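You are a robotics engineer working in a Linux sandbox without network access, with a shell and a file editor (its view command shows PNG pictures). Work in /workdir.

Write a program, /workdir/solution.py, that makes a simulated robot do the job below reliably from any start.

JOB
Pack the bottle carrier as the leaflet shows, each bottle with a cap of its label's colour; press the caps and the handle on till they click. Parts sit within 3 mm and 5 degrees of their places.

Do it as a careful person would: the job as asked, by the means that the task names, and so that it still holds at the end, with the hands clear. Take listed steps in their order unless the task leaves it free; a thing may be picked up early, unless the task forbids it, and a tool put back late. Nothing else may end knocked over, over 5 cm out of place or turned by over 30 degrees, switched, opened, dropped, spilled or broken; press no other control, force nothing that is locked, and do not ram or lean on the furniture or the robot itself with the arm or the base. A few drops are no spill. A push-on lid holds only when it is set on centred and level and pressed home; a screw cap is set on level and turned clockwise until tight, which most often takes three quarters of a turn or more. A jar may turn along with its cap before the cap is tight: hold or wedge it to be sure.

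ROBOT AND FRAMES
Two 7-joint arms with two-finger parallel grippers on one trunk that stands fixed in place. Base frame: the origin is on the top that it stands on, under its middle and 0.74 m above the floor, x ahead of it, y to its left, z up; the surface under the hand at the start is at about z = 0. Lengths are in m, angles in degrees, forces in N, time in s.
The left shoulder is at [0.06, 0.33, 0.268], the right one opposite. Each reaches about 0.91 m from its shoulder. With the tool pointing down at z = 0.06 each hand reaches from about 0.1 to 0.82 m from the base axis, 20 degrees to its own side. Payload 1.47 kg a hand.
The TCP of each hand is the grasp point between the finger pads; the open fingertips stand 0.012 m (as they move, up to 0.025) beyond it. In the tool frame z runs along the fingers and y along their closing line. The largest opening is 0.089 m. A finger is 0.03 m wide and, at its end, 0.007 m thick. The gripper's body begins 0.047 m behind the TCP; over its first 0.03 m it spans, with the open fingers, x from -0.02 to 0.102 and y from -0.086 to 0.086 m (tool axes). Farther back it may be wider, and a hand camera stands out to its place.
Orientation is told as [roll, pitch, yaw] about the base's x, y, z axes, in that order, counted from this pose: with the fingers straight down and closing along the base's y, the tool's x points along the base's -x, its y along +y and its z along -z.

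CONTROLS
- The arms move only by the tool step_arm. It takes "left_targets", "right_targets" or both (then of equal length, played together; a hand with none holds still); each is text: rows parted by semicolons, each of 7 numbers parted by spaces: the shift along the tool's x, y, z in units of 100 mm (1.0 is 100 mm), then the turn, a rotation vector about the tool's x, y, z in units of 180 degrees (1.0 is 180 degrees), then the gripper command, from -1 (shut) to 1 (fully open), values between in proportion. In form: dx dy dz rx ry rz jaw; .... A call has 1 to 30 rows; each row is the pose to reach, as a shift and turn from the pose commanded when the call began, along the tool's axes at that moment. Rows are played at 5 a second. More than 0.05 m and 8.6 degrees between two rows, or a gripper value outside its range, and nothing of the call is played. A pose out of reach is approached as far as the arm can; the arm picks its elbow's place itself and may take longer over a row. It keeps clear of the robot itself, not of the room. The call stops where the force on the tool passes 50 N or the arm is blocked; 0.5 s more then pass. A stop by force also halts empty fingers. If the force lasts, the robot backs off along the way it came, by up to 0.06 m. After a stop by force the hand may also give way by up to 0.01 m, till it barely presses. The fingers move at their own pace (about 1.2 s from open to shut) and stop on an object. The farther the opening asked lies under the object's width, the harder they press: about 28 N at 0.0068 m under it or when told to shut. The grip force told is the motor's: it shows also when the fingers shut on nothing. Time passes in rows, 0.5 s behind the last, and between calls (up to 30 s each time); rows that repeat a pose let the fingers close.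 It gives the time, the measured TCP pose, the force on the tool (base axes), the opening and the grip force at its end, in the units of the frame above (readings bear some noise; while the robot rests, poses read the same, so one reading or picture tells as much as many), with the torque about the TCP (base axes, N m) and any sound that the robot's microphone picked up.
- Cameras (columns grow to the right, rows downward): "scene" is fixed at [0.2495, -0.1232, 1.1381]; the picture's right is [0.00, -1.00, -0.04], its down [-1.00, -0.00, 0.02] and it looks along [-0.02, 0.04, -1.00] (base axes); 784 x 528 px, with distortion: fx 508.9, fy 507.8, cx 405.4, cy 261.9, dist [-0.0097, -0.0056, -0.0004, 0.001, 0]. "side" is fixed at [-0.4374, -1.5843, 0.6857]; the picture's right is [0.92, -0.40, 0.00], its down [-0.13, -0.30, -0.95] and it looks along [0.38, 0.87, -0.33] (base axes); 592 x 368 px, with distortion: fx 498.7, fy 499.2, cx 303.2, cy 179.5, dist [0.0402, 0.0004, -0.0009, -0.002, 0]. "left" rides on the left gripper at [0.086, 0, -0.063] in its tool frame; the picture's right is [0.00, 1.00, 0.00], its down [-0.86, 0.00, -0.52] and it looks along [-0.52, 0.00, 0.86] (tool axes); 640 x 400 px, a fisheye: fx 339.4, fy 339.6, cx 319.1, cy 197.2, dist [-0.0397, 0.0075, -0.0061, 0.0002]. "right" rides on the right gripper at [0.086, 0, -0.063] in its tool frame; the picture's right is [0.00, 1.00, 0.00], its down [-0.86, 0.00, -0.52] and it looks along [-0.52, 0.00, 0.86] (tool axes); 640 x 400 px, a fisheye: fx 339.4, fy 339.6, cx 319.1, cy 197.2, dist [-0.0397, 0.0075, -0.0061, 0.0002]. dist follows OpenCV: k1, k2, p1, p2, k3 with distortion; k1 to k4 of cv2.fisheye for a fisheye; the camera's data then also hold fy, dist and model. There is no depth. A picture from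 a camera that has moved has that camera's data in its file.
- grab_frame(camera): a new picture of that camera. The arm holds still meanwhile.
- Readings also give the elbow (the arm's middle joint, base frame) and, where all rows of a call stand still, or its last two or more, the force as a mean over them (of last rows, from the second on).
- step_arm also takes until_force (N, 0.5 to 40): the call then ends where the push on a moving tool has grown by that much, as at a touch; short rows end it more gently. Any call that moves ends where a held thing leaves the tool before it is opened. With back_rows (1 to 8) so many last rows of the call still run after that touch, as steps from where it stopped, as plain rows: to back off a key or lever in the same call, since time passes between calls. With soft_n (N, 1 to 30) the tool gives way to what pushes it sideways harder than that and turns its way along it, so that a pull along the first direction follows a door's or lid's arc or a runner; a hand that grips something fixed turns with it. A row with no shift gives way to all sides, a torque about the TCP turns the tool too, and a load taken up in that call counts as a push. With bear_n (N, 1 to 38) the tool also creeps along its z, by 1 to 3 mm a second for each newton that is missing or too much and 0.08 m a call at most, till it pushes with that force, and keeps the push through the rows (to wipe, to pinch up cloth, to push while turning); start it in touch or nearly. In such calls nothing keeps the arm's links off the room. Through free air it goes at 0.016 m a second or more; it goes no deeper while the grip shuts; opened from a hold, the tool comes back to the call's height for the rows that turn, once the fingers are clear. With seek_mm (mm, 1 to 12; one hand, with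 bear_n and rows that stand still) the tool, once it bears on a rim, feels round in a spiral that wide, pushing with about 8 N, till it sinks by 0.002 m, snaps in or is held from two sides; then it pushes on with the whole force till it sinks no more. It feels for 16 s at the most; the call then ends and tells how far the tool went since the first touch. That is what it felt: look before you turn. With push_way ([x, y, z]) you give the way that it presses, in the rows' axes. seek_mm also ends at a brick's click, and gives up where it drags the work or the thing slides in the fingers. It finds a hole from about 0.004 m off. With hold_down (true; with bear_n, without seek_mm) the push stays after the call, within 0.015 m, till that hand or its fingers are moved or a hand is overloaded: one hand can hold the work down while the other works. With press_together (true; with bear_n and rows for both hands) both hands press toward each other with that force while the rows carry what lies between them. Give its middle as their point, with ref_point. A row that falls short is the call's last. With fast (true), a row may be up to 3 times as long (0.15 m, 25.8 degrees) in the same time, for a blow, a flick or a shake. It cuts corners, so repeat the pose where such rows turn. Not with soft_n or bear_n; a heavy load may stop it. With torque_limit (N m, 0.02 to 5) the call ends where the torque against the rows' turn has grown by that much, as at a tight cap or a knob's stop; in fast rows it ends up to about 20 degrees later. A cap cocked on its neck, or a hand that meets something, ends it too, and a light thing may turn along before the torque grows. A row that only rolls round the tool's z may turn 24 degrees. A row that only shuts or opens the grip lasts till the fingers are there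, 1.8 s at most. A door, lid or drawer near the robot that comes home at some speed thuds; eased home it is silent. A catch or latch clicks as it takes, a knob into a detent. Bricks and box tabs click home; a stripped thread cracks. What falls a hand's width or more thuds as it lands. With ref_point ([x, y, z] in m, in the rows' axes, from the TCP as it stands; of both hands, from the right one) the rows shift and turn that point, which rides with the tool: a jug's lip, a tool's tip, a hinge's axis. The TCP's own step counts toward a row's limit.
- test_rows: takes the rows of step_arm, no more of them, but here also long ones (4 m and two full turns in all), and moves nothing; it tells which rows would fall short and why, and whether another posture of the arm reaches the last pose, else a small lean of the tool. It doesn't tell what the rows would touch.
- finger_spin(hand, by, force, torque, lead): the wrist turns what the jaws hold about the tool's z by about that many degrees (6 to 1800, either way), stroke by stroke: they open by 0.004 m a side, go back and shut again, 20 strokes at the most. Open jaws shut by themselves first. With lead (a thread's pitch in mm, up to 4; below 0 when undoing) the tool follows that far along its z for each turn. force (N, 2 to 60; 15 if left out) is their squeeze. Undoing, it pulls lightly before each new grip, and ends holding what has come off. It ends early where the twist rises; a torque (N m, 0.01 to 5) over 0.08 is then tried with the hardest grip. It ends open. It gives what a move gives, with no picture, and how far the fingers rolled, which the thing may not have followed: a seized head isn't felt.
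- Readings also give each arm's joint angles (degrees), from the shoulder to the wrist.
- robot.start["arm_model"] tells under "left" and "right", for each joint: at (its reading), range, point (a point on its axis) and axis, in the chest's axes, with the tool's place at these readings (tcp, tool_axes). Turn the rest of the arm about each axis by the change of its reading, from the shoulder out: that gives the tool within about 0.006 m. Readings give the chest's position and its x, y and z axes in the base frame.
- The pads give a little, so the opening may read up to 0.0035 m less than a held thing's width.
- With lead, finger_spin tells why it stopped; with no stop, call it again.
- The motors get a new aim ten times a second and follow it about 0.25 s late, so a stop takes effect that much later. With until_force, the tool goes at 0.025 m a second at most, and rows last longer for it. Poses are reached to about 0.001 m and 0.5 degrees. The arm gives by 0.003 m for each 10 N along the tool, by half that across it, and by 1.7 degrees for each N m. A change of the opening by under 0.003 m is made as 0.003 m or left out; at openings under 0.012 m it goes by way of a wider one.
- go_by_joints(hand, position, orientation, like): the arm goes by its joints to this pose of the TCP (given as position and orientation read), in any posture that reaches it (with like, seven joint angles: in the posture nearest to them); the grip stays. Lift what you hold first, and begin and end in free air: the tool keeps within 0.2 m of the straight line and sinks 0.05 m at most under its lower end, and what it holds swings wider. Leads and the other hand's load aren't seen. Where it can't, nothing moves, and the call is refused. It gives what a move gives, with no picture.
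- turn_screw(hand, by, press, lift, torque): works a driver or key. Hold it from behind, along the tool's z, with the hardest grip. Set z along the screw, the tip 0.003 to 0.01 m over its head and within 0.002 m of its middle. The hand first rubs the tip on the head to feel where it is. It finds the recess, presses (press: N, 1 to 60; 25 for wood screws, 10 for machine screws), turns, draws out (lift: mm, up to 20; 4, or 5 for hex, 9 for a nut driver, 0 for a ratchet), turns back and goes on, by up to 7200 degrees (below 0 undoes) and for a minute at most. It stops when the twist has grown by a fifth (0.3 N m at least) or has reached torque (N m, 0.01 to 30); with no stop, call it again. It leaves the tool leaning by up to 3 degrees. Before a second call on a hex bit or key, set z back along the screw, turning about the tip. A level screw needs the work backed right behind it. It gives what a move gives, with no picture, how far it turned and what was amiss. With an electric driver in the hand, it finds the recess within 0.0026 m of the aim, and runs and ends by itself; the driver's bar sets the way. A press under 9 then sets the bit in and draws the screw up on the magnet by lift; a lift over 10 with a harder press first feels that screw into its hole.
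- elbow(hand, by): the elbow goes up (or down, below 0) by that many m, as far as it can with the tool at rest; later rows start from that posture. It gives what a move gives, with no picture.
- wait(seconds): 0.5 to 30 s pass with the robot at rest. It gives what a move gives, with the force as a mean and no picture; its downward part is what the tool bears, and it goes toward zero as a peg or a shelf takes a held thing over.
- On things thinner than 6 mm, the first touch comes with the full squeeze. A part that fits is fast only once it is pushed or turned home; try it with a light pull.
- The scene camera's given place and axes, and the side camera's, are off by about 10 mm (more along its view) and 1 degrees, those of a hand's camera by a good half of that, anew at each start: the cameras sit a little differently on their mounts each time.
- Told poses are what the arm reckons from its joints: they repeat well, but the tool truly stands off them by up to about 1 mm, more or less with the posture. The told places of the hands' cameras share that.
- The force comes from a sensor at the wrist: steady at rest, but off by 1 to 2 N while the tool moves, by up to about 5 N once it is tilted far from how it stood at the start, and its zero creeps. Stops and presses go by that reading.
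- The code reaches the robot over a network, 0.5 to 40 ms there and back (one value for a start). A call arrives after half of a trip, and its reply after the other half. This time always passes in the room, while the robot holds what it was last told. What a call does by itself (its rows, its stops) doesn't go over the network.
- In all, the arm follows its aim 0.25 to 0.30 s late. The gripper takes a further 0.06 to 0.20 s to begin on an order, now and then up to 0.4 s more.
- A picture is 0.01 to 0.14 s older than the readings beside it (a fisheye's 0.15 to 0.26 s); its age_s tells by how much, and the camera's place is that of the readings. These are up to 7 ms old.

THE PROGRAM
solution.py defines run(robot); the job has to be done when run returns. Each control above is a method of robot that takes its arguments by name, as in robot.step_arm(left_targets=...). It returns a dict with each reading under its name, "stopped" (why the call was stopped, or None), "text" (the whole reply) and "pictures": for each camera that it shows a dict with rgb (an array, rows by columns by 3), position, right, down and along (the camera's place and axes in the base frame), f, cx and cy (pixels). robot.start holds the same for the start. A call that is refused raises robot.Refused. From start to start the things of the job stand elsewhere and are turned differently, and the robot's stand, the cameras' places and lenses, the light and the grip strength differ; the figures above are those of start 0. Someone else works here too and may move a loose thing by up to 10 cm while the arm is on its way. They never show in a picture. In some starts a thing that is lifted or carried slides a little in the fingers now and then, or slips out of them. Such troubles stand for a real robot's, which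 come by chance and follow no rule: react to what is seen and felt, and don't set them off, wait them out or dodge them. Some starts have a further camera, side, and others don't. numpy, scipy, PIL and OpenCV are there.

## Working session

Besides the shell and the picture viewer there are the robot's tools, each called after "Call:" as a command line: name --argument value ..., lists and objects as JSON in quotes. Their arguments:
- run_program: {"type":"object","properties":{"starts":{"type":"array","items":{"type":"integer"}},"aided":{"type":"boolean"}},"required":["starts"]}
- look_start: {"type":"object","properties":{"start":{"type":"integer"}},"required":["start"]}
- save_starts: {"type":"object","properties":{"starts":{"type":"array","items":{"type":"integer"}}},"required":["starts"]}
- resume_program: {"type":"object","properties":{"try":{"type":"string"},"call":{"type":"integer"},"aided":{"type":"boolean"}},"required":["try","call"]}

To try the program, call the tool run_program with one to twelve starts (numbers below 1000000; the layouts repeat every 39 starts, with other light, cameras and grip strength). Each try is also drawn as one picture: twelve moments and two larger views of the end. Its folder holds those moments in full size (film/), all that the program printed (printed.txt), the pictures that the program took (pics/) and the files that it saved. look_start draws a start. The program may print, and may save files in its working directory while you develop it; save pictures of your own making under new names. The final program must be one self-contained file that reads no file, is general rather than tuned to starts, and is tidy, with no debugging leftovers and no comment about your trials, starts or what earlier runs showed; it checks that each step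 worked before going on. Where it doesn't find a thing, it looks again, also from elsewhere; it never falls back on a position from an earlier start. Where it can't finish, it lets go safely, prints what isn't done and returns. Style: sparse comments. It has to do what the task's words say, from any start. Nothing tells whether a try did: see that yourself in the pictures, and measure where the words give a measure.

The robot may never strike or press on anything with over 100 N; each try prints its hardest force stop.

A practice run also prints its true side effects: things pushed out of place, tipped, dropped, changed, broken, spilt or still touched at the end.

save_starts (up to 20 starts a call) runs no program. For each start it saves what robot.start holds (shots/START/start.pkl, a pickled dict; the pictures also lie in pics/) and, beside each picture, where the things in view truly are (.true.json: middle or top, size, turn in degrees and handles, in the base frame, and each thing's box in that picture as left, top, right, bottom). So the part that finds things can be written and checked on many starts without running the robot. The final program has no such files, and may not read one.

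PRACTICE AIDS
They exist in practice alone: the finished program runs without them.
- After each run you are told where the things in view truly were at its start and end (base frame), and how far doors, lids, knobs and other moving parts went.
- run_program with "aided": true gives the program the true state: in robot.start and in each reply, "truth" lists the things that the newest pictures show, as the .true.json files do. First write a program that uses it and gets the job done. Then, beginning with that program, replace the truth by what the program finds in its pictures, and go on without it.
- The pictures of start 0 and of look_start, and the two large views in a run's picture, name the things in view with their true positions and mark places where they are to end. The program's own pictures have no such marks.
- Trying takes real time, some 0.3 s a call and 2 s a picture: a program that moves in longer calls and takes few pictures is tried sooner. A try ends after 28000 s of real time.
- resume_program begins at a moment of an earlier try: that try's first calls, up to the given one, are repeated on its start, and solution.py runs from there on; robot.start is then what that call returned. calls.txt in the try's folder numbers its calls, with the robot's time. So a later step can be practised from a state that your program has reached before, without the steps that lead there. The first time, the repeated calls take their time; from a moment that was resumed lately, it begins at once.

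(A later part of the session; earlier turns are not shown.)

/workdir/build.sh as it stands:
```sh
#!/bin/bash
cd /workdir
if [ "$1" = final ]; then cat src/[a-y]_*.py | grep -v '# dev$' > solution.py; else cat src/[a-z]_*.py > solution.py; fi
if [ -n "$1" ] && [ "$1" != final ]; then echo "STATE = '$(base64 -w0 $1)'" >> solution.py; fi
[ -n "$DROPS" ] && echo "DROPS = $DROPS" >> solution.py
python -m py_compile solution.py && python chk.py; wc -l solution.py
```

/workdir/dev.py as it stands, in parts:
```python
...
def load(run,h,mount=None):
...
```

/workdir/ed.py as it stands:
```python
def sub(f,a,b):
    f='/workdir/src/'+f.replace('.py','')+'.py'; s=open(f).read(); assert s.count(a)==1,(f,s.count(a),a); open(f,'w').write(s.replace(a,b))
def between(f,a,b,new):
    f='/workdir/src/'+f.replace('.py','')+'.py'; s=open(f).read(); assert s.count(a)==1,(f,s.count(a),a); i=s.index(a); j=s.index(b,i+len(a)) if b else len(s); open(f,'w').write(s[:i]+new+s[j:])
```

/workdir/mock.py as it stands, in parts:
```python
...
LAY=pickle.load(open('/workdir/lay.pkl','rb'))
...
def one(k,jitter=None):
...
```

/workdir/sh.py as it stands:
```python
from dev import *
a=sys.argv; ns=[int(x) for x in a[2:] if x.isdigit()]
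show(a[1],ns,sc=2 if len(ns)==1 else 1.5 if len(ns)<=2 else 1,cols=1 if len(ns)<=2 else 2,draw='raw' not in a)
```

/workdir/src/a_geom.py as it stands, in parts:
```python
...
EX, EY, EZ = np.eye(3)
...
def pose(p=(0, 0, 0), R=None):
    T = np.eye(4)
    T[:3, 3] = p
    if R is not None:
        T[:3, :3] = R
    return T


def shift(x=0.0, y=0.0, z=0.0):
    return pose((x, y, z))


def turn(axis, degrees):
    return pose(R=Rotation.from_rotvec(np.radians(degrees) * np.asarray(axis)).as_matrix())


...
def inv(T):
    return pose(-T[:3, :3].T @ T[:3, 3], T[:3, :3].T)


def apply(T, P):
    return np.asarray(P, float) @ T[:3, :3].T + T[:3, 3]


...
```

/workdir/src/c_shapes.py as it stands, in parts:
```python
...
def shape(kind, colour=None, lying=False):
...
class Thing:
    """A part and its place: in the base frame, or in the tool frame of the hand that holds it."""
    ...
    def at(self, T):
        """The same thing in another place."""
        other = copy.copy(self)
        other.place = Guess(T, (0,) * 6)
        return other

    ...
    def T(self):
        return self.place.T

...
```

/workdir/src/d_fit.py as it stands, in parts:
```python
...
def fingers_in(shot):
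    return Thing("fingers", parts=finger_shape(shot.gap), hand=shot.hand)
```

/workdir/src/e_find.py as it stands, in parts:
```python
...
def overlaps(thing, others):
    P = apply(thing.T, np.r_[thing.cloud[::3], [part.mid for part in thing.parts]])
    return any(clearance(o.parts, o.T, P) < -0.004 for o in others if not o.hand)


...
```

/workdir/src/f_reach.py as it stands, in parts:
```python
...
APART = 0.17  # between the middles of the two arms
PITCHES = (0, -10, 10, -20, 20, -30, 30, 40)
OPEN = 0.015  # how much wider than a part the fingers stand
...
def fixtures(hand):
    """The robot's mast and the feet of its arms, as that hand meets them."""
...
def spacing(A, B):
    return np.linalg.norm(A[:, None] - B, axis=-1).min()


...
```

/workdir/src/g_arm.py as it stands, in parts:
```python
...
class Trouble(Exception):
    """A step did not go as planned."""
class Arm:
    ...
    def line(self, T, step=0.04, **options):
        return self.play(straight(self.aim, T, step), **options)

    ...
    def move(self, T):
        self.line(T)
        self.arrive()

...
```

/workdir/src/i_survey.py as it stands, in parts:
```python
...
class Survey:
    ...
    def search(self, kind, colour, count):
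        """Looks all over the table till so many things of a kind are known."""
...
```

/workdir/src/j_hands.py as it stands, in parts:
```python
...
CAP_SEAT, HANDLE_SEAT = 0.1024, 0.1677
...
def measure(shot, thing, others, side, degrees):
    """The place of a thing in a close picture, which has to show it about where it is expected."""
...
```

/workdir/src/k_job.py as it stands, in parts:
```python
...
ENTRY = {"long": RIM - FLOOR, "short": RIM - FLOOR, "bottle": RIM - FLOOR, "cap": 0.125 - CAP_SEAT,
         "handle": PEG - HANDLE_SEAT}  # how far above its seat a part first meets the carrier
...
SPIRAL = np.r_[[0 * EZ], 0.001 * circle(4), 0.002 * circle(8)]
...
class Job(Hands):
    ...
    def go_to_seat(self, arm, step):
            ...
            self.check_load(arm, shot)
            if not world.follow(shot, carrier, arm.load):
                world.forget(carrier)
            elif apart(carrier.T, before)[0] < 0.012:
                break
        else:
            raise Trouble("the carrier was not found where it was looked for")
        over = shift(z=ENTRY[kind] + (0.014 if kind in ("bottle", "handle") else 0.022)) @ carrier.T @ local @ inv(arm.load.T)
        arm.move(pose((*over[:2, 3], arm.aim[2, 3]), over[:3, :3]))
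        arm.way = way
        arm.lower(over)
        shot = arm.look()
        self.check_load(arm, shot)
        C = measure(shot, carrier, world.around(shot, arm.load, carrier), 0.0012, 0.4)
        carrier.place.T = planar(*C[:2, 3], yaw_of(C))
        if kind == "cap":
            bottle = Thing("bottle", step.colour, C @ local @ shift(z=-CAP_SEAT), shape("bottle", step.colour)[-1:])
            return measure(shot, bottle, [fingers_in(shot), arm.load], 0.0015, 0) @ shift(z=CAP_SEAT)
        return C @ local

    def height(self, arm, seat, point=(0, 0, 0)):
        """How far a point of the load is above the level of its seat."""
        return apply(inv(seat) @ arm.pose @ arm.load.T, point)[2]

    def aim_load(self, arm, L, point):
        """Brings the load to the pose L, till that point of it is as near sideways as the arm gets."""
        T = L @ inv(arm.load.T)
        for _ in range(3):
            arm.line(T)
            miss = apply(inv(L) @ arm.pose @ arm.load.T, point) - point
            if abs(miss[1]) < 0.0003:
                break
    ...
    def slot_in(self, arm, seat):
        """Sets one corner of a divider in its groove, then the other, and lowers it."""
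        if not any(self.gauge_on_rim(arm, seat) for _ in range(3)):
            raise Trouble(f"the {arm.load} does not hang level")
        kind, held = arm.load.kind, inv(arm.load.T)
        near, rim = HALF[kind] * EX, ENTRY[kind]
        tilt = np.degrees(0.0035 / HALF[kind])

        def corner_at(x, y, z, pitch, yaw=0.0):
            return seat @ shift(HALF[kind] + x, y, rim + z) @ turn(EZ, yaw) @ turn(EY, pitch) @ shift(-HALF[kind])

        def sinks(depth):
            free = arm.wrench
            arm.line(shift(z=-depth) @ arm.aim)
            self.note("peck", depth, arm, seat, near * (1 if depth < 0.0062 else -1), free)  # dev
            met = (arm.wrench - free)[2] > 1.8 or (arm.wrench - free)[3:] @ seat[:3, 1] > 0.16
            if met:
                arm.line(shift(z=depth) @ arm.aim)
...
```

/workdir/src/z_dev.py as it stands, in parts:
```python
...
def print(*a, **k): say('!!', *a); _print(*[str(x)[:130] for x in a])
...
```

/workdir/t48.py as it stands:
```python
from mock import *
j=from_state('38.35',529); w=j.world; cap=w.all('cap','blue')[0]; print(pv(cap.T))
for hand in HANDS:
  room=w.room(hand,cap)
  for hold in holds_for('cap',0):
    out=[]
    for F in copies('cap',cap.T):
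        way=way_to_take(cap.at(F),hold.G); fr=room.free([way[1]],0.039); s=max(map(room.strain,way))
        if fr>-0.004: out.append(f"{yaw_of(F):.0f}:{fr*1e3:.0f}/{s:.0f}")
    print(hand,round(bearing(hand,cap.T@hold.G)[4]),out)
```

```bash
cd /workdir; sed -i "s/j=from_state('38.35',529); w=j.world; cap=/j=from_state('38.35',529); w=j.world; w.things.append(Thing('cap','blue',shift(0.098,-0.005))); cap=/" t48.py; python t48.py; grep -E "prepare" runs/038_start35/log.txt | cut -c150-400
```

```text
[98. -5.  0.  0.  0.  0.]
left 0 []
left -10 []
left 10 []
left -20 []
left 20 []
left -30 []
left 30 []
left 40 ['105:-3/inf', '120:-2/9']
right 0 []
right -10 []
right 10 []
right -20 []
right 20 []
right -30 []
right 30 []
right 40 ['105:0/1', '120:-2/1']
gcap(288,-36) bcap(265,-152) rbot(198,356) rcap(356,-221) rcap(98,-59) bcap(99,-5) han(192,427)
```

```bash
cd /workdir; grep -B12 -A16 "did not go in" runs/038_start32/log.txt | grep -v elbow | cut -c1-140; python sh.py 38.31 58 59; grep -h "measure .* bottle" runs/03[78]_start*/log.txt | wc -l; for d in runs/03[78]_start*; do awk '/go_over/{if (k!="") printf "%s%d ",k,n; k=substr($7,1,1); if ($6=="handle") k="H"; n=0} /push/{n++} END{print k n}' $d/log.txt; done
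```

```text
[581 t870 p76] go_over ===== handle left han(399,301) direct [  0.34  -9.59   0.03 -83.44   0.  ]
[585 t879 p77] measure handle [ 0.51  0.03  0.99  0.   -0.02 -0.  ]
[588 t883 p77] grip 0 0.0241 28.0
[593 t889 p78] check_load 0.66 [-27.78   0.09  24.97  -0.01   0.09  -0.02] 0.0241
[597 t892 p79] check_load 0.69 [-27.03   0.12  24.76   0.     0.49  -0.03] 0.0241
[597 t892 p79] measure carrier [-0.06  0.27  0.53 -0.    0.01  0.22]
[597 t892 p79] go_to_seat [  0.4  -41.35   0.22  46.86  -0.09]
[599 t895 p79]    push 0.0 at [-2.07  0.26 11.1 ] rot [ 0.1  -0.27 -0.22] F [-0.21 -0.08  0.1 ] M [-0.01 -0.03  0.01]
[602 t898 p79]    push 1.0 at [0.17 0.04 8.96] rot [ 0.1  -0.37 -0.22] F [ 2.81 -0.08  1.1 ] M [ 0.01  0.05 -0.  ]
[605 t901 p79]    push 0.0 at [-1.73  1.13 10.96] rot [ 0.1  -0.37 -0.22] F [-0.48  0.25  1.1 ] M [ 0.01 -0.08  0.03]
[608 t904 p79]    push -1.0 at [-2.96  0.35 10.9 ] rot [ 0.1  -0.27 -0.22] F [-0.28  0.23  2.2 ] M [ 0.05  0.2  -0.04]
[611 t906 p79]    push -0.0 at [-2.06 -0.65 11.1 ] rot [ 0.1  -0.27 -0.22] F [-0.02 -0.2   1.1 ] M [0.04 0.01 0.03]
[612 t907 p79] !! handle: the handle did not go in
[612 t907 p79] pack handle
[613 t908 p79] grip 0 0.0241 27.6
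[618 t911 p80] check_load 0.66 [-27.84   0.14  24.9   -0.01  -0.05  -0.07] 0.0241
[622 t914 p81] check_load 0.67 [-27.32   0.07  24.88  -0.     0.22  -0.05] 0.0241
[622 t914 p81] measure carrier [-0.15 -0.09  0.24 -0.    0.01  0.41]
[622 t914 p81] go_to_seat [  0.4  -41.33   0.22  46.76   0.05]
[624 t917 p81]    push 0.0 at [-1.84  0.48 11.14] rot [ 0.19 -0.11 -0.46] F [-0.12 -0.19 -0.1 ] M [ 0.03 -0.    0.02]
[627 t920 p81]    push 1.0 at [-0.57  0.01  8.34] rot [ 0.09 -0.11 -0.26] F [-0.61 -0.04  0.  ] M [-0.03 -0.14  0.02]
[630 t923 p81]    push 0.0 at [-2.57  1.17 11.14] rot [ 0.09 -0.11 -0.36] F [-0.27  0.33  0.9 ] M [-0.02 -0.04  0.  ]
[633 t926 p81]    push -1.0 at [-3.59 -0.08 11.04] rot [ 0.09 -0.11 -0.26] F [-0.27  0.33  1.2 ] M [ 0.01 -0.04  0.02]
[636 t928 p81]    push -0.0 at [-2.24 -0.58 10.94] rot [ 0.09 -0.11 -0.36] F [-0.56  0.46  0.8 ] M [-0.04 -0.09  0.01]
[640 t933 p81]    push 2.0 at [-0.12 -0.49 -0.76] rot [-0.01 -0.11 -0.26] F [-0.25  0.53  3.7 ] M [0.01 0.06 0.03]
[641 t935 p81]    heard snap
[642 t937 p81] grip 0.032 0.032 0.0
[647 t941 p81] grip 0 0.0 22.3
[650 t948 p81]    height 0.5
158
d0 d0 d0 b1 b1 b1 b1 b1 b1 c1 c6 c1 c1 c1 c1 H1
d0 d0 d0 b1 b1 b1 b1 b1 b1 c1 c1 c1 c1 c1 c1 H1
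d0 d0 d0 b1 b1 b1 b1 b1 b1 c4 c4 c1 c1 c1 c1 H3
d0 d0 d0 d0 b1 b1 b1 b1 b1 b1 c1 c21 c1 c1 c1 c1 H0 H3
d0 d0 d0 b1 b1 b1 b1 b1 b1 c1 c1 c1 c1 c1 c1 H1
d0 d0 d0 b1 b1 b1 b1 b1 b1 c1 c1 c1 c1 c1 c1 H4
d0 d0 d0 b1 b1 b1 b1 b1 b1 c1 c0 c1 c1 c1 c1 c1 H1
d0 d0 d0 b1 b1 b1 b1 b1 b1 c1 c1 c1 c1 c1 c1 H11
d0 d0 d0 b1 b1 b1 b1 b1 b1 c1 c1 c1 c1 c1 c0 c1 H1
d0 d0 d0 b1 b1 b1 b1 b1 b1 c1 c1 c1 c1 c1
d0 d0 d0 b1 b1 b1 b1 b1 b1 c0 c1 c1 c1 c1 c1 c1 H1
d0 d0 d0 b1 b1 b1 b1 b1 b1 c1 c1 c1 c1 c1 c1 H2
d0 d0 d0 b1 b1 b1 b1 b1 b1 c1 c1 c1 c1 c1 c1 H4
```

View /workdir/v/a.png

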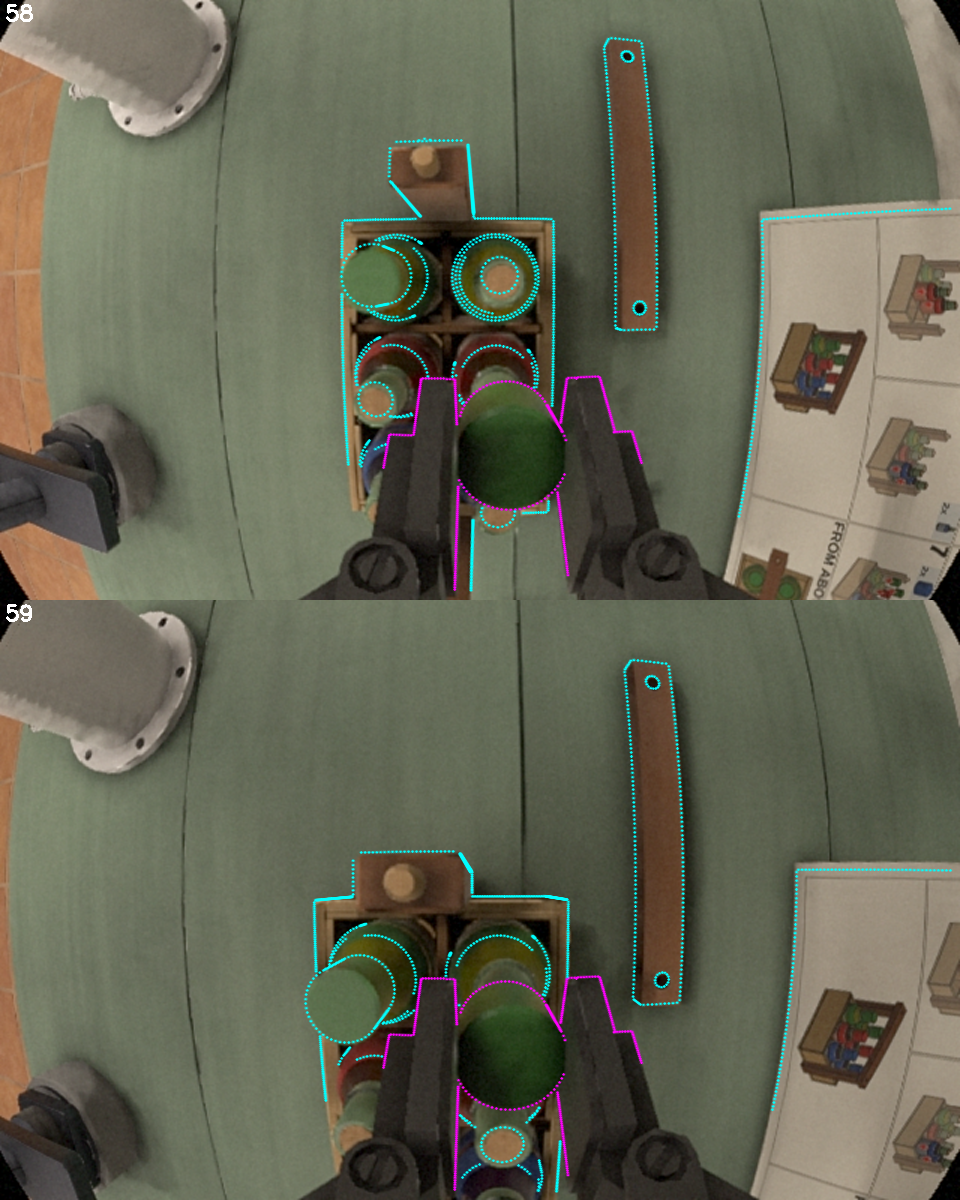

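```bash
cd /workdir; cat > t49.py <<'E'
import glob,re,sys,numpy as np
for d in sorted(sum([glob.glob(f'runs/{int(a):03d}_*') for a in sys.argv[1:]],[])):
    out=[];first=False
    for l in open(d+'/log.txt'):
        m=re.search(r'===== (\w+) (\w+)',l)
        if m: k=(m[2] if m[2] in('cap','bottle') else m[1])[0].upper()
        if 'go_to_seat' in l: first=True
        m=re.search(r'push \S+ at \[(.*?)\]',l)
        if m and k!='B':
            v=[float(x) for x in m[1].split()]
            if first or k=='H': out.append(f"{k*first}{v[0]:.1f},{v[1]:.1f}"+('' if v[2]<4 else f"!{v[2]:.0f}"))
            first=False
    print(d[9:],' '.join(out))
E
python t49.py 37 38
```

```text
start20 C0.6,0.2 C0.2,0.6!21 C-0.3,0.4 C0.5,-0.1 C0.2,-0.7 C0.8,0.4 C0.5,0.9 H0.3,0.5
start26 C0.1,-0.8 C-1.0,-0.1 C-0.4,0.8 C-1.2,0.7 C-1.1,-0.5 C1.0,-0.8 H0.1,-0.6
start27 C2.4,-2.0!21 C1.6,0.8!21 C0.3,-1.4 C-1.1,0.5 C0.3,0.5 C0.1,0.1 H-0.2,-0.1!8 -0.0,0.5!8 -0.5,-0.3
start28 C0.8,0.4 C-0.8,0.3!20 C-0.5,0.5!18 C0.7,0.4!18 C0.7,0.5 C1.1,-0.0 C-0.2,1.2 C0.8,-0.6 H0.4,0.6!8 0.8,1.4!9 0.1,0.0
start29 C0.6,0.1 C1.1,0.3 C1.0,0.3 C-0.3,-0.0 C1.5,-0.1 C0.9,-0.3 H0.1,0.6!5
start30 C0.3,-0.3 C0.7,-0.1 C-0.3,-0.1 C0.6,-0.3 C0.1,-0.9 C1.6,-0.4 H0.7,0.4!10 -1.1,-0.9!12 0.4,0.2!10 0.5,0.5
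start31 C0.1,-0.0 C0.3,-0.3 C-1.0,1.5 C0.0,-0.3 C1.4,-0.4 C-0.4,-0.1 H1.2,0.1
start32 C0.5,-0.3 C-0.7,1.0 C0.4,-0.2 C0.3,0.3 C0.6,0.0 C0.1,0.2 H-2.1,0.3!11 0.2,0.0!9 -1.7,1.1!11 -3.0,0.3!11 -2.1,-0.7!11 H-1.8,0.5!11 -0.6,0.0!8 -2.6,1.2!11 -3.6,-0.1!11 -2.2,-0.6!11 -0.1,-0.5
start34 C0.1,-0.5 C0.6,0.2 C0.3,0.1 C0.8,-0.2 C0.5,0.4 C-0.6,-0.5 H-0.5,-0.1
start35 C0.1,-0.1 C-0.3,0.2 C-0.1,-0.3 C-0.5,-0.2 C0.3,0.4
start36 C-0.9,1.2 C0.6,1.8 C-0.5,1.1 C-1.3,0.1 C-0.3,1.5 C-1.0,-0.0 H0.2,0.4
start37 C0.7,-0.3 C-0.0,-0.4 C2.0,0.4 C-0.2,-0.0 C0.5,-0.1 C-0.1,-0.3 H0.3,0.1!10 1.1,-0.2
start38 C0.2,-0.5 C0.1,-0.6 C1.0,-0.4 C0.2,0.5 C0.2,-0.1 C0.2,-0.2 H0.2,0.6!8 0.8,0.5!8 1.0,1.0!9 0.0,0.5
```

```bash
cd /workdir; cat > e.py <<'E'
from ed import *
sub('f_reach','-30, 30, 40)','-30, 30, 40, 50, 60)')
sub('k_job','''        kind, held = arm.load.kind, inv(arm.load.T)
        for offset in SPIRAL[:tries]:
            here = shift(*offset) @ seat
''','''        kind, held = arm.load.kind, inv(arm.load.T)
        arm.line(shift(z=ENTRY[kind] + 0.003) @ seat @ held)
        miss = (arm.pose @ arm.load.T - seat)[:3, 3] * (1, 1, 0)
        for offset in SPIRAL[:tries]:
            here = shift(*offset - miss) @ seat
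''')
sub('k_job','''        arm.move(pose((*over[:2, 3], arm.aim[2, 3]), over[:3, :3]))
''','''        corks = [self.cork_in(arm, shot, carrier.T, local)] if kind == "cap" else []
        arm.move(pose((*over[:2, 3], arm.aim[2, 3]), over[:3, :3]))
''')
between('k_job','''        if kind == "cap":
            bottle = Thing(''','''    def height(''','''        if kind == "cap":
            local = next((F for F in [self.cork_in(arm, shot, C, local), *corks] if F is not None), None)
            if local is None:
                raise Trouble(f"the top of the {step.colour} bottle is not to be seen")
        return C @ local

    @staticmethod
    def cork_in(arm, shot, C, local):
        """A cap's seat in the frame of the carrier at C, as the cork of its bottle shows it; None if it does not."""
        bottle = Thing("bottle", T=C @ local @ shift(z=-CAP_SEAT), parts=shape("bottle")[-1:])
        try:
            return inv(C) @ measure(shot, bottle, [fingers_in(shot), arm.load], 0.0015, 0) @ shift(z=CAP_SEAT)
        except Trouble:
            return None

''')
E
python e.py; ./build.sh | tail -1
cat > mc.py <<'E'
from mock import *
def moved(k,seed):
    rng=np.random.default_rng(seed); lay=list(LAY[k]); things=[Thing(*t) for t in lay]
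    for _ in range(200):
        kind=rng.choice(['carrier','carrier','carrier','cap','bottle','handle']); i=rng.choice([n for n,t in enumerate(lay) if t[0]==kind])
        a=rng.uniform(0,2*np.pi); d=rng.uniform(0.05,0.1); T=shift(d*np.cos(a),d*np.sin(a))@lay[i][2]@turn(EZ,rng.uniform(-10,10)); t=things[i].at(T)
        P=apply(T,t.cloud)*(1,1,0); oth=np.concatenate([apply(o.T,o.cloud) for o in things+fixtures('left') if o is not things[i] and o.kind!='pole'])*(1,1,0)
        if spacing(P[::3],oth[::2])>0.02 and T[0,3]>0.05 and not overlaps(t,[o for o in things if o is not things[i]]):
            lay[i]=(lay[i][0],lay[i][1],T); return lay,f"{kind}({T[0,3]*1e3:.0f},{T[1,3]*1e3:.0f})"
def go(seed):
    k=seed%39
    if k==16: return ''
    old=LAY[k]; LAY[k],what=moved(k,seed)
    try: r=one(k)[1]
    finally: LAY[k]=old
    return f"{seed} {what} {r}"
if __name__=='__main__':
    from multiprocessing import Pool
    ks=range(int(sys.argv[1]),int(sys.argv[2])) if len(sys.argv)==3 else [int(a) for a in sys.argv[1:] if a.isdigit()]
    for r in Pool(2).imap(go,ks): print(r,flush=True)
E
nproc; sed -i 's/^def test//' t48.py; python t48.py | tail -14 | cut -c1-200; OMP_NUM_THREADS=1 nohup python mc.py 0 117 > mc.out 2>&1 &
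```

```text
2174 solution.py
2
left 30 []
left 40 ['105:-3/inf', '120:-2/9']
left 50 ['120:-2/inf']
left 60 ['120:1/inf']
right 0 []
right -10 []
right 10 []
right -20 []
right 20 []
right -30 []
right 30 []
right 40 ['105:0/1', '120:-2/1']
right 50 ['105:6/1', '120:-2/1']
right 60 ['90:-4/inf', '105:10/1', '120:1/0']
```

```bash
cd /workdir; ./build.sh runs/038_start35/state529.pkl | tail -1
```

```text
2175 solution.py
```

Call:
resume_program --try "038_start35" --call 529

```text
start 35: the program ran to its end; ended at 869 s after 72 calls; force stops 0; side effects: none; picture: runs/039_start35/film.png
truly, at the start (base frame, m): wooden bottle carrier middle [0.243, 0.093, 0.089], turned -32.0 degrees; long divider middle [0.442, -0.108, 0.038], turned -79.0 degrees; short divider middle [0.364, -0.124, 0.038], turned -79.0 degrees; short divider middle [0.403, -0.116, 0.038], turned -79.0 degrees; oil bottle middle [0.402, 0.306, 0.063], turned 95.0 degrees; oil bottle middle [0.302, 0.307, 0.063], turned 69.0 degrees; vinegar bottle middle [0.197, 0.351, 0.063], turned 46.0 degrees; vinegar bottle middle [0.423, 0.111, 0.063], turned 73.0 degrees; must bottle middle [0.405, 0.467, 0.063], turned -30.0 degrees; must bottle middle [0.521, 0.483, 0.063], turned 109.0 degrees; green bottle cap middle [0.422, 0.038, 0.014], turned 104.0 degrees; green bottle cap middle [0.288, -0.036, 0.014], turned -142.0 degrees; red bottle cap middle [0.356, -0.222, 0.014], turned 122.0 degrees; red bottle cap middle [0.097, -0.059, 0.014], turned -37.0 degrees; blue bottle cap middle [0.098, -0.005, 0.014], turned -66.0 degrees; blue bottle cap middle [0.265, -0.152, 0.014], turned 65.0 degrees
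truly, at the end (base frame, m): wooden bottle carrier middle [0.184, 0.063, 0.089], turned -35.0 degrees; long divider middle [0.184, 0.063, 0.038], turned -35.0 degrees; short divider middle [0.164, 0.077, 0.038], turned -125.0 degrees; short divider middle [0.204, 0.049, 0.038], turned -125.0 degrees; oil bottle middle [0.13, 0.072, 0.071], turned 29.0 degrees; oil bottle middle [0.157, 0.112, 0.071], turned 48.0 degrees; vinegar bottle middle [0.198, 0.082, 0.071], turned -94.0 degrees; vinegar bottle middle [0.17, 0.043, 0.071], turned 53.0 degrees; must bottle middle [0.238, 0.054, 0.071], turned -125.0 degrees; must bottle middle [0.211, 0.015, 0.071], turned 90.0 degrees; green bottle cap middle [0.13, 0.072, 0.124], turned 68.0 degrees; green bottle cap middle [0.157, 0.112, 0.124], turned -133.0 degrees; red bottle cap middle [0.17, 0.043, 0.124], turned 102.0 degrees; red bottle cap middle [0.198, 0.082, 0.124], turned -118.0 degrees; blue bottle cap middle [0.098, -0.005, 0.014], turned -66.0 degrees; blue bottle cap middle [0.211, 0.015, 0.124], turned 75.0 degrees
blue cap: no hand can take the blue cap
blue cap: no hand can take the blue cap
blue cap: no hand can take the blue cap
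blue cap: no hand can take the blue cap
blue cap: no hand can take the blue cap
blue cap: no hand can take the blue cap
blue cap: no hand can take the blue cap
blue cap: no hand can take the blue cap
blue cap: no hand can take the blue cap
Stopped: the blue cap could not be packed
Not done: blue cap, handle
```

```bash
cd /workdir; head -14 runs/039_start35/log.txt | cut -c1-260; echo; cat mc.out | cut -c1-170; pgrep -f mc.py | wc -l
```

```text
[1 t0 p1] see None +bcap(111,-8)
[5 t787 p3] pack blue cap
[11 t802 p3]    test_rows right hand would fall short: row 30 (row 30: the arm would meet the robot's body; short by 0.218 m and 0.0 degrees; another posture of the arm reaches
[12 t802 p3]    test_rows right hand would fall short: row 30 (row 30: the arm would meet the robot's body; short by 0.317 m and 0.0 degrees; another posture of the arm reaches
[13 t802 p3]    test_rows right hand would fall short: row 29, 30 (row 29: the arm would meet the robot's body; short by 0.016 m and 0.0 degrees; another posture of the arm rea
[14 t802 p3]    test_rows right hand would fall short: row 30 (row 30: the arm would meet the robot's body; short by 0.317 m and 0.0 degrees; another posture of the arm reaches
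[15 t802 p3]    test_rows right hand would fall short: row 29, 30 (row 29: the arm would meet the robot's body; short by 0.016 m and 0.0 degrees; another posture of the arm rea
[16 t802 p3]    test_rows right hand would fall short: row 30 (row 30: the arm would meet the robot's body; short by 0.218 m and 0.0 degrees; another posture of the arm reaches
[16 t802 p3] !! blue cap: no hand can take the blue cap
[16 t802 p3] pack blue cap
[17 t802 p4] see None +bcap(111,-9)
[18 t802 p4]    test_rows right hand would fall short: row 30 (row 30: the arm would meet the robot's body; short by 0.217 m and 0.0 degrees; another posture of the arm reaches
[19 t802 p4]    test_rows right hand would fall short: row 30 (row 30: the arm would meet the robot's body; short by 0.315 m and 0.0 degrees; another posture of the arm reaches
[20 t802 p4]    test_rows right hand would fall short: row 29, 30 (row 29: the arm would meet the robot's body; short by 0.016 m and 0.0 degrees; another posture of the arm rea

0 handle(347,164)  0 ok rows 2571 wall 0.038 apart 0.17 31s r30 r0 r0 r0 r0 l0 l-20 l0 l0 r0 r-10 r-20 r-30 r0 r-30 r0
1 carrier(256,-181)  1 ok rows 2585 wall 0.039 apart 0.22 29s r10 r0 r0 r10 l0 r0 r0 r0 l0 r-20 r-30 r0 r0 r0 r0 r-0
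2 cap(365,-550)  2 ok rows 2454 wall 0.031 apart 0.20 27s r10 r-20 r0 r-10 r-10 r0 r0 r0 r0 r-10 r-20 r0 r0 r0 r-10 r-10
3 bottle(235,534)  3 ok rows 2407 wall 0.049 apart 0.27 23s r30 l0 l0 l0 l0 l0 l0 l0 l-10 l0 l-20 l0 l0 l0 l0 l0
4 cap(480,-188)  4 ok rows 2674 wall 0.055 apart 0.23 29s l30 r0 r0 r0 l0 r0 l0 l0 l-20 r0 r-20 r0 r0 r0 r-20 r-0
5 bottle(401,244)  5 ok rows 2490 wall 0.065 apart 0.25 28s l30 l0 l0 l0 l0 l0 l0 l0 l-10 l0 l0 l0 r0 r-10 r-20 l-0
6 carrier(210,33)  6 ok rows 2462 wall 0.046 apart 0.22 28s r30 r0 r0 l0 l0 l0 l-10 l0 l0 l0 r-10 r0 r-10 r0 r-10 l0
7 handle(542,352)  7 ok rows 2458 wall 0.042 apart 0.24 29s r30 r0 r0 l-10 l-10 l0 l0 l0 l-10 l0 l0 l-10 l-10 r0 r0 l-0
8 bottle(354,443)  8 ok rows 2380 wall 0.054 apart 0.20 31s r30 r0 r0 r0 l0 l-10 l-10 l0 l0 l0 l0 r0 r-30 r0 r-20 l0
9 bottle(249,176)  9 ok rows 2511 wall 0.040 apart 0.22 30s r30 l10 l0 l0 l-10 l0 l0 l0 l0 l0 r-10 r-10 r-30 r0 r0 r0
10 cap(363,-39) 10 ok rows 2659 wall 0.001 apart 0.18 30s l30 l20 l20 r0 r10 r0 r10 r0 r10 r0 l20 l10 r20 r10 r10 r-0
11 cap(221,-192) 11 ok rows 2573 wall 0.040 apart 0.27 30s l30 l0 l0 l0 l-10 l0 l0 l0 l-10 l0 r-10 r0 r-20 r0 r0 l-0
12 cap(127,45) 12 ok rows 2629 wall 0.088 apart 0.19 26s l30 l-10 l-20 l0 l0 l-10 l-20 l0 l0 l-10 l0 l-10 l0 l-10 l0 l-0
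13 handle(499,205) 13 ok rows 2447 wall 0.130 apart 0.26 33s r30 r0 r0 r0 r0 r0 l0 l0 l-20 l0 l0 r-20 r-20 r-10 r-30 r20
14 carrier(217,-40) 14 ok rows 2496 wall 0.088 apart 0.24 31s r30 r0 r0 r0 l0 l0 l0 r0 r0 r0 r-30 r0 r-20 r-10 r-30 l-10
15 handle(467,-297) 15 ok rows 2450 wall 0.075 apart 0.25 30s r30 r0 r0 r0 r-10 r0 r0 r0 r0 r0 r-10 r-30 r-10 r0 r0 r-0

17 carrier(360,-457) 17 ok rows 2274 wall 0.018 apart 0.18 25s r30 r0 r0 r0 r-20 r0 r-20 r0 r10 r0 r10 r0 r0 r0 r0 r0
18 cap(357,-385) 18 ok rows 2430 wall 0.050 apart 0.26 31s r30 r0 r0 l0 l0 l0 l0 l0 l0 l0 r-20 r0 r-20 r0 r0 r-0
19 bottle(238,320) 19 ok rows 2435 wall 0.040 apart 0.25 32s r30 r0 r0 r0 l0 l0 l-10 l0 l-20 l0 l0 r0 r10 r0 r-20 l-0
20 handle(359,152) 20 ok rows 2606 wall 0.049 apart 0.21 27s r30 r0 r-20 r0 r0 r0 r0 r-10 r-10 r0 r20 r0 r-10 r-10 r-30 r0
21 bottle(257,48) 21 ok rows 2553 wall 0.062 apart 0.27 31s r30 r0 r0 r0 r0 r0 r0 l0 l-10 l0 r-10 r0 r0 r-10 r-20 l20
22 cap(110,-674) 22 ok rows 2500 wall 0.043 apart 0.20 28s r30 r0 r-20 r0 r0 r0 r0 r-10 r0 r0 r-30 r0 r-10 r0 r-20 r0
23 cap(156,-1) 23 ok rows 2648 wall 0.047 apart 0.27 29s r30 r0 l0 l0 l0 l0 l0 l0 l0 l0 r0 r0 l-10 r0 l20 l-10
24 bottle(192,346) 24 ok rows 2458 wall 0.061 apart 0.20 29s r30 r0 r0 l0 l-20 l0 l0 l0 l0 l0 r-10 r0 r-30 r0 r0 l0
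25 cap(129,-143) 25 ok rows 2561 wall 0.052 apart 0.24 32s r30 r0 l0 l0 l0 l0 l0 l0 l-20 r-10 r-10 r0 r0 r-10 r-30 l-0
26 handle(465,31) 26 ok rows 2592 wall 0.049 apart 0.19 26s r30 r-10 r-20 r0 r-10 r-10 r-20 r0 r0 r0 r-10 r-10 r-10 r-10 r-10 r-0
27 bottle(184,201) 27 ok rows 2643 wall 0.076 apart 0.28 27s l30 r0 r0 r0 l0 r0 l-10 l0 l0 r0 r-30 r0 r-10 r0 r0 r0
28 cap(219,-158) 28 ok rows 2452 wall 0.090 apart 0.24 31s r30 r0 l0 l0 l0 l0 l-20 l0 l0 l0 l-30 l-10 l-20 r0 r-10 l0
29 handle(413,276) 29 ok rows 2485 wall 0.078 apart 0.26 28s r30 r0 r0 r0 l-10 l0 l0 l0 l0 l0 r0 r-20 r-30 r0 r-10 l0
30 bottle(247,196) 30 ok rows 2392 wall 0.112 apart 0.24 27s r30 r0 r0 l0 l0 l0 l0 l0 l0 l0 r0 r-10 r-20 r0 r0 l0
31 handle(407,159) 31 ok rows 2488 wall 0.091 apart 0.24 30s l30 l0 l0 l0 l-10 l0 l-20 l0 l0 r0 r20 r-10 r-30 r0 r-10 l-10
32 bottle(124,44) 32 ok rows 2403 wall 0.106 apart 0.27 28s r30 r0 r0 l0 l0 l0 l0 l0 l0 l-10 r-10 r0 r0 r0 r0 l-0
33 handle(131,205) 33 ok rows 2530 wall -0.024 apart 0.24 31s l10 l-10 l0 l-20 l-30 l-10 l-20 l0 l-10 l-20 l-30 l-10 l-20 l0 l-10 l-30
34 carrier(258,-73) 34 ok rows 2886 wall 0.038 apart 0.21 31s l30 r0 r0 r0 l0 r0 l0 l0 l-10 r0 r-30 r0 r-20 r0 l-10 r-0
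35 carrier(150,118) 35 ok rows 2637 wall 0.058 apart 0.22 28s l30 l0 l0 l0 l-10 l0 l-10 l0 l0 l0 l0 l0 l-10 l0 l-10 r0
36 handle(285,332) 36 ok rows 2564 wall 0.048 apart 0.28 33s r30 r0 r0 r0 r0 r0 l0 l0 l-20 l0 r0 r-20 r0 r-10 r-10 l-0
37 bottle(112,492) 37 ok rows 2575 wall 0.035 apart 0.22 34s r30 l0 l0 l0 l-20 l0 l0 l-10 l-20 l0 l0 l0 r-10 r0 l-20 l-0
38 bottle(104,556) 38 ok rows 2448 wall 0.072 apart 0.24 24s l10 l0 l-10 l0 l0 l0 l0 l-10 l0 l0 l0 l0 l-10 l0 l0 l-0
39 handle(298,98)  0 ok rows 2646 wall 0.037 apart 0.17 33s r30 r0 r0 r0 r0 l0 l-20 l0 l0 r0 r-10 r-20 r-30 r0 r-30 l-0
40 cap(380,-241)  1 ok rows 2652 wall 0.033 apart 0.22 31s r30 r0 r0 r10 r30 r0 r0 r0 l0 r-20 r-30 r0 r0 r0 r0 r-0
41 cap(398,-667)  2 ok rows 2460 wall 0.031 apart 0.20 33s r10 r-20 r0 r-10 r-10 r0 r0 r0 r0 r-10 r-20 r0 r0 r0 r-10 r-10
42 handle(360,568)  3 ok rows 2406 wall 0.049 apart 0.27 26s r30 l0 l0 l0 l0 l0 l0 l0 l-10 l0 l-20 l0 l0 l0 l0 l0
43 cap(230,5)  4 ok rows 2701 wall 0.055 apart 0.23 40s l30 r0 r0 r0 l0 r0 l0 l0 l-20 r0 r-20 r0 r-10 r0 r-20 r-0
44 bottle(404,519)  5 ok rows 2502 wall 0.065 apart 0.25 38s l30 l0 l0 l0 l0 l0 l0 l0 l-10 l0 l0 l0 r0 r-10 r-20 l-0
45 handle(361,384)  6 ok rows 2444 wall 0.046 apart 0.21 43s r30 r0 r0 l0 l-10 l10 l-10 l0 l-10 l0 r0 r0 r-10 r0 r0 l-0
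46 cap(273,-119)  7 ok rows 2460 wall 0.052 apart 0.24 41s r30 r0 r0 l-10 l-10 l0 l0 l0 l-10 l0 l0 l-10 l-10 l0 r0 l-0
47 bottle(414,126)  8 ok rows 2383 wall 0.054 apart 0.24 41s r30 r0 r0 r0 l0 l-10 l-10 l0 l0 l0 l0 r0 r-30 r0 r-20 l0
48 bottle(292,8)  9 ok rows 2517 wall 0.040 apart 0.22 40s r30 l10 l0 l0 l-10 l0 l0 l0 l0 l0 r-10 r-10 r-30 r0 r0 r0
49 handle(80,162) 10 ok rows 2685 wall 0.001 apart 0.18 36s l30 l20 l20 r0 r10 r0 r10 r0 r10 r0 l20 l10 r20 r10 r10 r-0
50 handle(349,452) 11 ok rows 2585 wall 0.040 apart 0.27 33s l30 l0 l0 l0 l-10 l0 l0 l0 l-10 l0 r-20 r0 r-20 r0 r0 l-0
51 handle(446,334) 12 ok rows 2629 wall 0.088 apart 0.19 32s l30 l-10 l-20 l0 l0 l-10 l-20 l0 l0 l-10 l-20 l-10 l0 l-10 l0 l0
52 cap(314,65) 13 ok rows 2449 wall 0.130 apart 0.26 35s r30 r0 r0 r0 r0 r0 l0 l0 l-20 l0 l0 r-20 r-20 r-10 r-30 r20
53 carrier(296,-170) 14 ok rows 2592 wall 0.031 apart 0.23 34s r30 r0 r0 r0 l0 l0 l0 r0 r0 r0 r-30 r0 r50 r-10 r-30 l-10
54 carrier(281,-306) 15 ok rows 2506 wall 0.051 apart 0.20 26s r30 r0 r0 r0 r-10 r0 r0 r0 r0 r0 r-10 r-10 r-30 r0 r0 r-0

56 cap(411,-205) 17 ok rows 2305 wall 0.018 apart 0.19 26s r30 r0 r0 r0 r-20 r0 r-20 r0 r10 r0 r10 r0 r0 r0 r0 r0
57 bottle(268,208) 18 ok rows 2421 wall 0.050 apart 0.26 31s r30 r0 r0 l0 l0 l0 l0 l0 l0 l0 r-20 r0 r-20 r0 r0 r-0
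58 handle(452,399) 19 ok rows 2446 wall 0.040 apart 0.25 32s r30 r0 r0 r0 l0 l0 l0 l0 l-20 l0 l0 r0 r10 r0 r-20 l0
59 bottle(451,-23) 20 ok rows 2603 wall 0.049 apart 0.21 27s r30 r0 r-20 r0 r0 r0 r0 r-10 r-10 r0 r20 r0 r-10 r-10 r-30 r0
60 handle(503,236) 21 ok rows 2561 wall 0.078 apart 0.27 30s r30 r0 r0 r0 r0 r0 r0 l0 l-10 l0 r-10 r0 r0 r-10 r-20 l0
61 carrier(289,-135) 22 ok rows 2606 wall 0.034 apart 0.19 28s r30 r0 r-20 r0 r0 r0 r0 l0 r-10 r0 r-30 r0 r-10 r0 r-20 r-20
62 cap(152,62) 23 ok rows 2508 wall 0.047 apart 0.27 26s r30 r0 l0 l0 l0 l0 l0 l0 l0 l0 r0 r0 r0 r0 l20 l-10
63 carrier(364,73) 24 ok rows 2617 wall 0.037 apart 0.28 28s r30 r0 r0 l0 l-20 l0 l0 l0 l0 l0 r-10 l0 r-30 r0 r0 l0
64 cap(150,-212) 25 ok rows 2567 wall 0.052 apart 0.24 30s r30 r0 l0 l0 l0 l0 l0 l0 l-20 r-20 r-10 r0 r0 r-20 r-30 l-0
65 carrier(318,-322) 26 ok rows 2485 wall 0.077 apart 0.23 22s r30 r0 r0 r0 r-10 r0 r-20 r0 r0 r0 r-10 r0 r-10 r-10 r-10 r-0
66 handle(209,172) 27 ok rows 2687 wall 0.076 apart 0.29 27s l30 r0 r0 r0 l0 r0 l-10 l0 l0 r0 r-30 r0 r-10 r0 r0 l0
67 bottle(220,532) 28 ok rows 2450 wall 0.090 apart 0.24 29s r30 r0 l0 l0 l0 l0 l-20 l0 l0 l0 l-30 l-10 l-20 r0 r-10 l0
68 carrier(246,-79) 29 ok rows 2668 wall 0.065 apart 0.26 28s r30 r0 r0 r0 l-10 l0 l0 r0 l-10 l0 r0 r-20 r-30 r0 r-10 l40
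69 handle(466,193) 30 ok rows 2405 wall 0.112 apart 0.24 27s r30 r0 r0 r0 l0 l0 l0 l0 l0 l0 r0 r-10 r-20 r0 r0 l0
70 cap(192,-255) 31 ok rows 2437 wall 0.076 apart 0.24 32s l30 l0 l0 l0 l-10 l0 l-20 l0 l0 r0 r20 r-20 r-30 r0 r-10 r10
71 carrier(288,37) 32 ok rows 2381 wall 0.066 apart 0.26 30s r30 r0 r0 l0 l0 l0 l0 l0 l0 l-10 r-10 r0 r0 r0 l0 l-0
72 bottle(172,45) 33 ok rows 2591 wall -0.024 apart 0.19 32s l10 l-10 l0 l-20 l-30 l-10 l-20 l0 l-10 l-20 l-30 l-10 l-20 l0 l-10 r30
73 bottle(294,344) 34 ok rows 2551 wall 0.077 apart 0.25 31s r30 r0 r0 r0 l0 l0 l0 l0 l-10 r0 r-20 r0 r-20 r0 l-10 l-0
74 carrier(160,82) 35 ok rows 2636 wall 0.058 apart 0.19 29s l30 l0 l0 l0 l0 l0 l-10 l0 l0 l0 l0 l0 l-10 l0 r40 r0
75 bottle(408,128) 36 ok rows 2481 wall 0.048 apart 0.28 32s r30 r0 r0 r0 r0 r0 l0 l0 l-20 l0 r0 r-20 r0 r-10 r-10 r10
76 cap(643,-104) 37 ok rows 2536 wall -0.030 apart 0.22 34s r30 l0 l0 l0 l-20 l0 l0 l-10 l-20 l0 l0 l0 r-10 r-20 r0 l-0
77 carrier(230,261) 38 ok rows 2575 wall 0.035 apart 0.21 25s l10 l-10 l-10 l0 l-10 l0 l0 l-10 l-10 l0 l0 l-10 l-10 l-10 l-10 l-0
78 bottle(128,169)  0 ok rows 2608 wall 0.038 apart 0.23 29s r30 r0 r0 r0 r0 l0 l-10 l0 l0 r0 r-10 r-20 r-30 r0 r-30 r0
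79 carrier(289,-121)  1 ok rows 2413 wall 0.038 apart 0.26 30s r30 r10 r10 l0 l0 l0 l0 l0 l0 r-20 r-30 r0 r-10 r0 r-20 r-0
80 cap(250,-589)  2 ok rows 2457 wall 0.031 apart 0.20 27s r10 r-20 r0 r-10 r-10 r0 r0 r0 r0 r-10 r-20 r0 r0 r0 r-10 r-10
81 bottle(219,495)  3 ok rows 2413 wall 0.049 apart 0.27 23s r30 l0 l0 l0 l0 l0 l0 l0 l-10 l0 l-20 l0 l0 l0 l0 l0
82 bottle(246,315)  4 ok rows 2668 wall 0.055 apart 0.23 29s l30 r0 r0 r0 l0 r0 l0 l0 l-20 r0 r-20 r0 r0 r0 r-20 r-0
83 bottle(544,369)  5 ok rows 2506 wall 0.062 apart 0.25 29s l30 l0 l0 l0 l0 l0 l0 l0 l-10 l0 l0 l0 r0 r-10 r-20 l-0
84 carrier(229,66)  6 ok rows 2593 wall 0.035 apart 0.24 26s l30 r0 r0 l0 l0 l0 l-10 l0 l0 l0 r0 r0 r-10 r0 r-10 l0
85 handle(504,474)  7 ok rows 2455 wall 0.052 apart 0.24 29s r30 r0 r0 l-10 l-10 l0 l0 l0 l-10 l0 l0 l-10 l-10 r0 r0 l-0
86 handle(479,436)  8 ok rows 2382 wall 0.054 apart 0.20 30s r30 r0 r0 r0 l0 l-10 l-10 l0 l0 l0 l0 r0 r-30 r0 r-20 l0
87 cap(173,-195)  9 ok rows 2515 wall 0.040 apart 0.22 29s r30 l10 l0 l0 l-10 l0 l0 l0 l0 l0 r-10 r-20 r-30 r0 r0 r0
88 cap(391,-79) 10 ok rows 2660 wall 0.001 apart 0.18 30s l30 l20 l20 r0 r10 r0 r10 r0 r10 r0 l20 l10 r20 r10 r10 r-0
89 handle(417,408) 11 ok rows 2576 wall 0.040 apart 0.27 30s l30 l0 l0 l0 l-10 l0 l0 l0 l-10 l0 r-20 r0 r-20 r0 r0 l0
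90 cap(116,70) 12 ok rows 2637 wall 0.088 apart 0.19 27s l30 l-10 l-20 l0 l0 l-10 l-20 l0 l0 l-10 l-20 l-10 l-10 l-10 l0 l-0
91 cap(212,-225) 13 ok rows 2487 wall 0.130 apart 0.26 33s r30 r0 r0 r0 r0 r0 l0 l0 l-20 l0 l0 r-20 r-20 r-10 r40 r20
92 carrier(332,-74) 14 ok rows 2468 wall 0.071 apart 0.26 32s r30 r0 r0 r0 l0 l0 l0 l0 l0 r0 r-30 r0 r-20 r-10 r-30 l-10
93 cap(188,-138) 15 ok rows 2423 wall 0.075 apart 0.25 27s r30 r0 r0 r0 r-10 r0 r0 r0 r0 r0 r-10 r-10 r-30 r0 r0 r-0

95 carrier(416,-438) 17 ok rows 2278 wall 0.018 apart 0.18 28s r30 r0 r0 r0 r-20 r0 r-20 r0 r10 r0 r10 r0 r-10 r0 r0 r0
96 handle(171,-189) 18 ok rows 2414 wall 0.050 apart 0.26 32s r30 r0 r0 l0 l0 l0 l0 l0 l0 l0 r-20 r0 r-20 r0 r0 r-20
97 carrier(226,81) 19 ok rows 2441 wall 0.040 apart 0.25 32s l30 l0 l0 l0 l0 l0 l0 l0 l-20 l0 l0 l0 r0 r0 r-20 l-0
98 handle(471,174) 20 ok rows 2627 wall 0.049 apart 0.21 30s r30 r0 r-20 r0 r0 r0 r0 r-10 r-10 r0 r20 r0 r-10 r-10 r-30 r-0
99 handle(485,165) 21 ok rows 2483 wall 0.103 apart 0.27 33s r30 r0 r0 r0 r0 r0 r0 l0 l-10 l0 r-10 r0 r0 r-10 r-20 r-0
100 carrier(210,-147) 22 ok rows 2554 wall 0.077 apart 0.19 32s r10 r0 r-20 r0 r0 r0 r0 r-10 r0 r0 r-30 r0 r-10 r0 r-20 r-0
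101 carrier(403,107) 23 ok rows 2624 wall 0.041 apart 0.32 31s r30 r0 r0 l0 l0 l0 l0 l0 l0 l0 r0 r0 l-10 r0 l20 l-10
102 cap(448,5) 24 ok rows 2632 wall 0.041 apart 0.20 33s r30 r0 r0 l0 l-20 l0 l0 l0 l0 l0 r-10 l0 r-30 r0 r0 l0
103 cap(115,-133) 25 ok rows 2564 wall 0.052 apart 0.24 34s r30 r0 l0 l0 l0 l0 l0 l0 l-20 r-10 r-10 r0 r0 r-10 r-30 l-0
104 handle(484,-70) 26 ok rows 2591 wall 0.049 apart 0.19 29s r30 r-10 r-20 r0 r-10 r-10 r-20 r0 r0 r0 r-10 r-10 r-10 r-10 r-10 r10
105 handle(320,216) 27 ok rows 2647 wall 0.076 apart 0.28 32s l30 r0 r0 r0 l0 r0 l-10 l0 l0 r0 r-30 r0 r-10 r0 r0 r0
106 cap(207,-86) 28 ok rows 2443 wall 0.090 apart 0.24 36s r30 r0 l0 l0 l0 l0 l-20 l0 l0 l0 l-30 l-10 l-20 l0 r-10 l0
107 carrier(217,-31) 29 ok rows 2487 wall 0.097 apart 0.24 31s r30 r0 r0 r0 l-20 l10 l0 l0 l-10 l0 r0 r-20 r-30 r0 r-10 l20
108 carrier(193,-76) 30 ok rows 2437 wall 0.112 apart 0.23 30s r30 r0 r0 r0 l0 l0 l0 l0 l0 l0 r0 r-10 r-10 r0 r0 r-0
109 carrier(315,154) 31 ok rows 2512 wall 0.050 apart 0.20 28s r30 l0 l0 l0 l-10 l0 l-20 l0 l0 r0 r20 r-10 r-30 r0 r0 l-10
110 cap(273,-74) 32 ok rows 2416 wall 0.106 apart 0.27 27s r30 r0 r0 l0 l0 l0 l0 l0 l0 l-10 r-10 r0 r0 r0 r0 l-0
111 carrier(406,399) 33 FAIL handle: the handle cannot be brought to its seat rows 2434 wall -0.017 apart 0.24 31s l10 l-20 l-10 l-20 l-30 l-10 l-20 l0 l0 l-20 l-30 l-10 
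112 cap(267,-308) 34 ok rows 2543 wall 0.077 apart 0.25 30s r30 r0 r0 r0 l0 l0 l0 l0 l-10 r-10 r-20 r0 r-20 r0 l-10 l-0
113 carrier(276,139) 35 ok rows 2459 wall 0.035 apart 0.24 26s l30 l0 l0 l0 l0 l0 l-10 l0 l0 l0 l0 l0 l0 l0 l-10 r0
114 cap(214,12) 36 ok rows 2464 wall 0.036 apart 0.28 32s r30 r0 r0 r0 r0 r0 l0 l0 l-20 r0 r0 r-20 r0 r-10 r-10 r10
115 cap(498,-143) 37 ok rows 2568 wall 0.035 apart 0.22 33s r30 l0 l0 l0 l-20 l0 l0 l-10 l-20 l0 l0 l0 r-10 r0 l-20 l-0
116 cap(195,103) 38 ok rows 2433 wall 0.072 apart 0.24 24s l10 l0 l-10 l0 l0 l0 l0 l-10 l0 l0 l0 l0 l0 l0 l0 l-0
0
```

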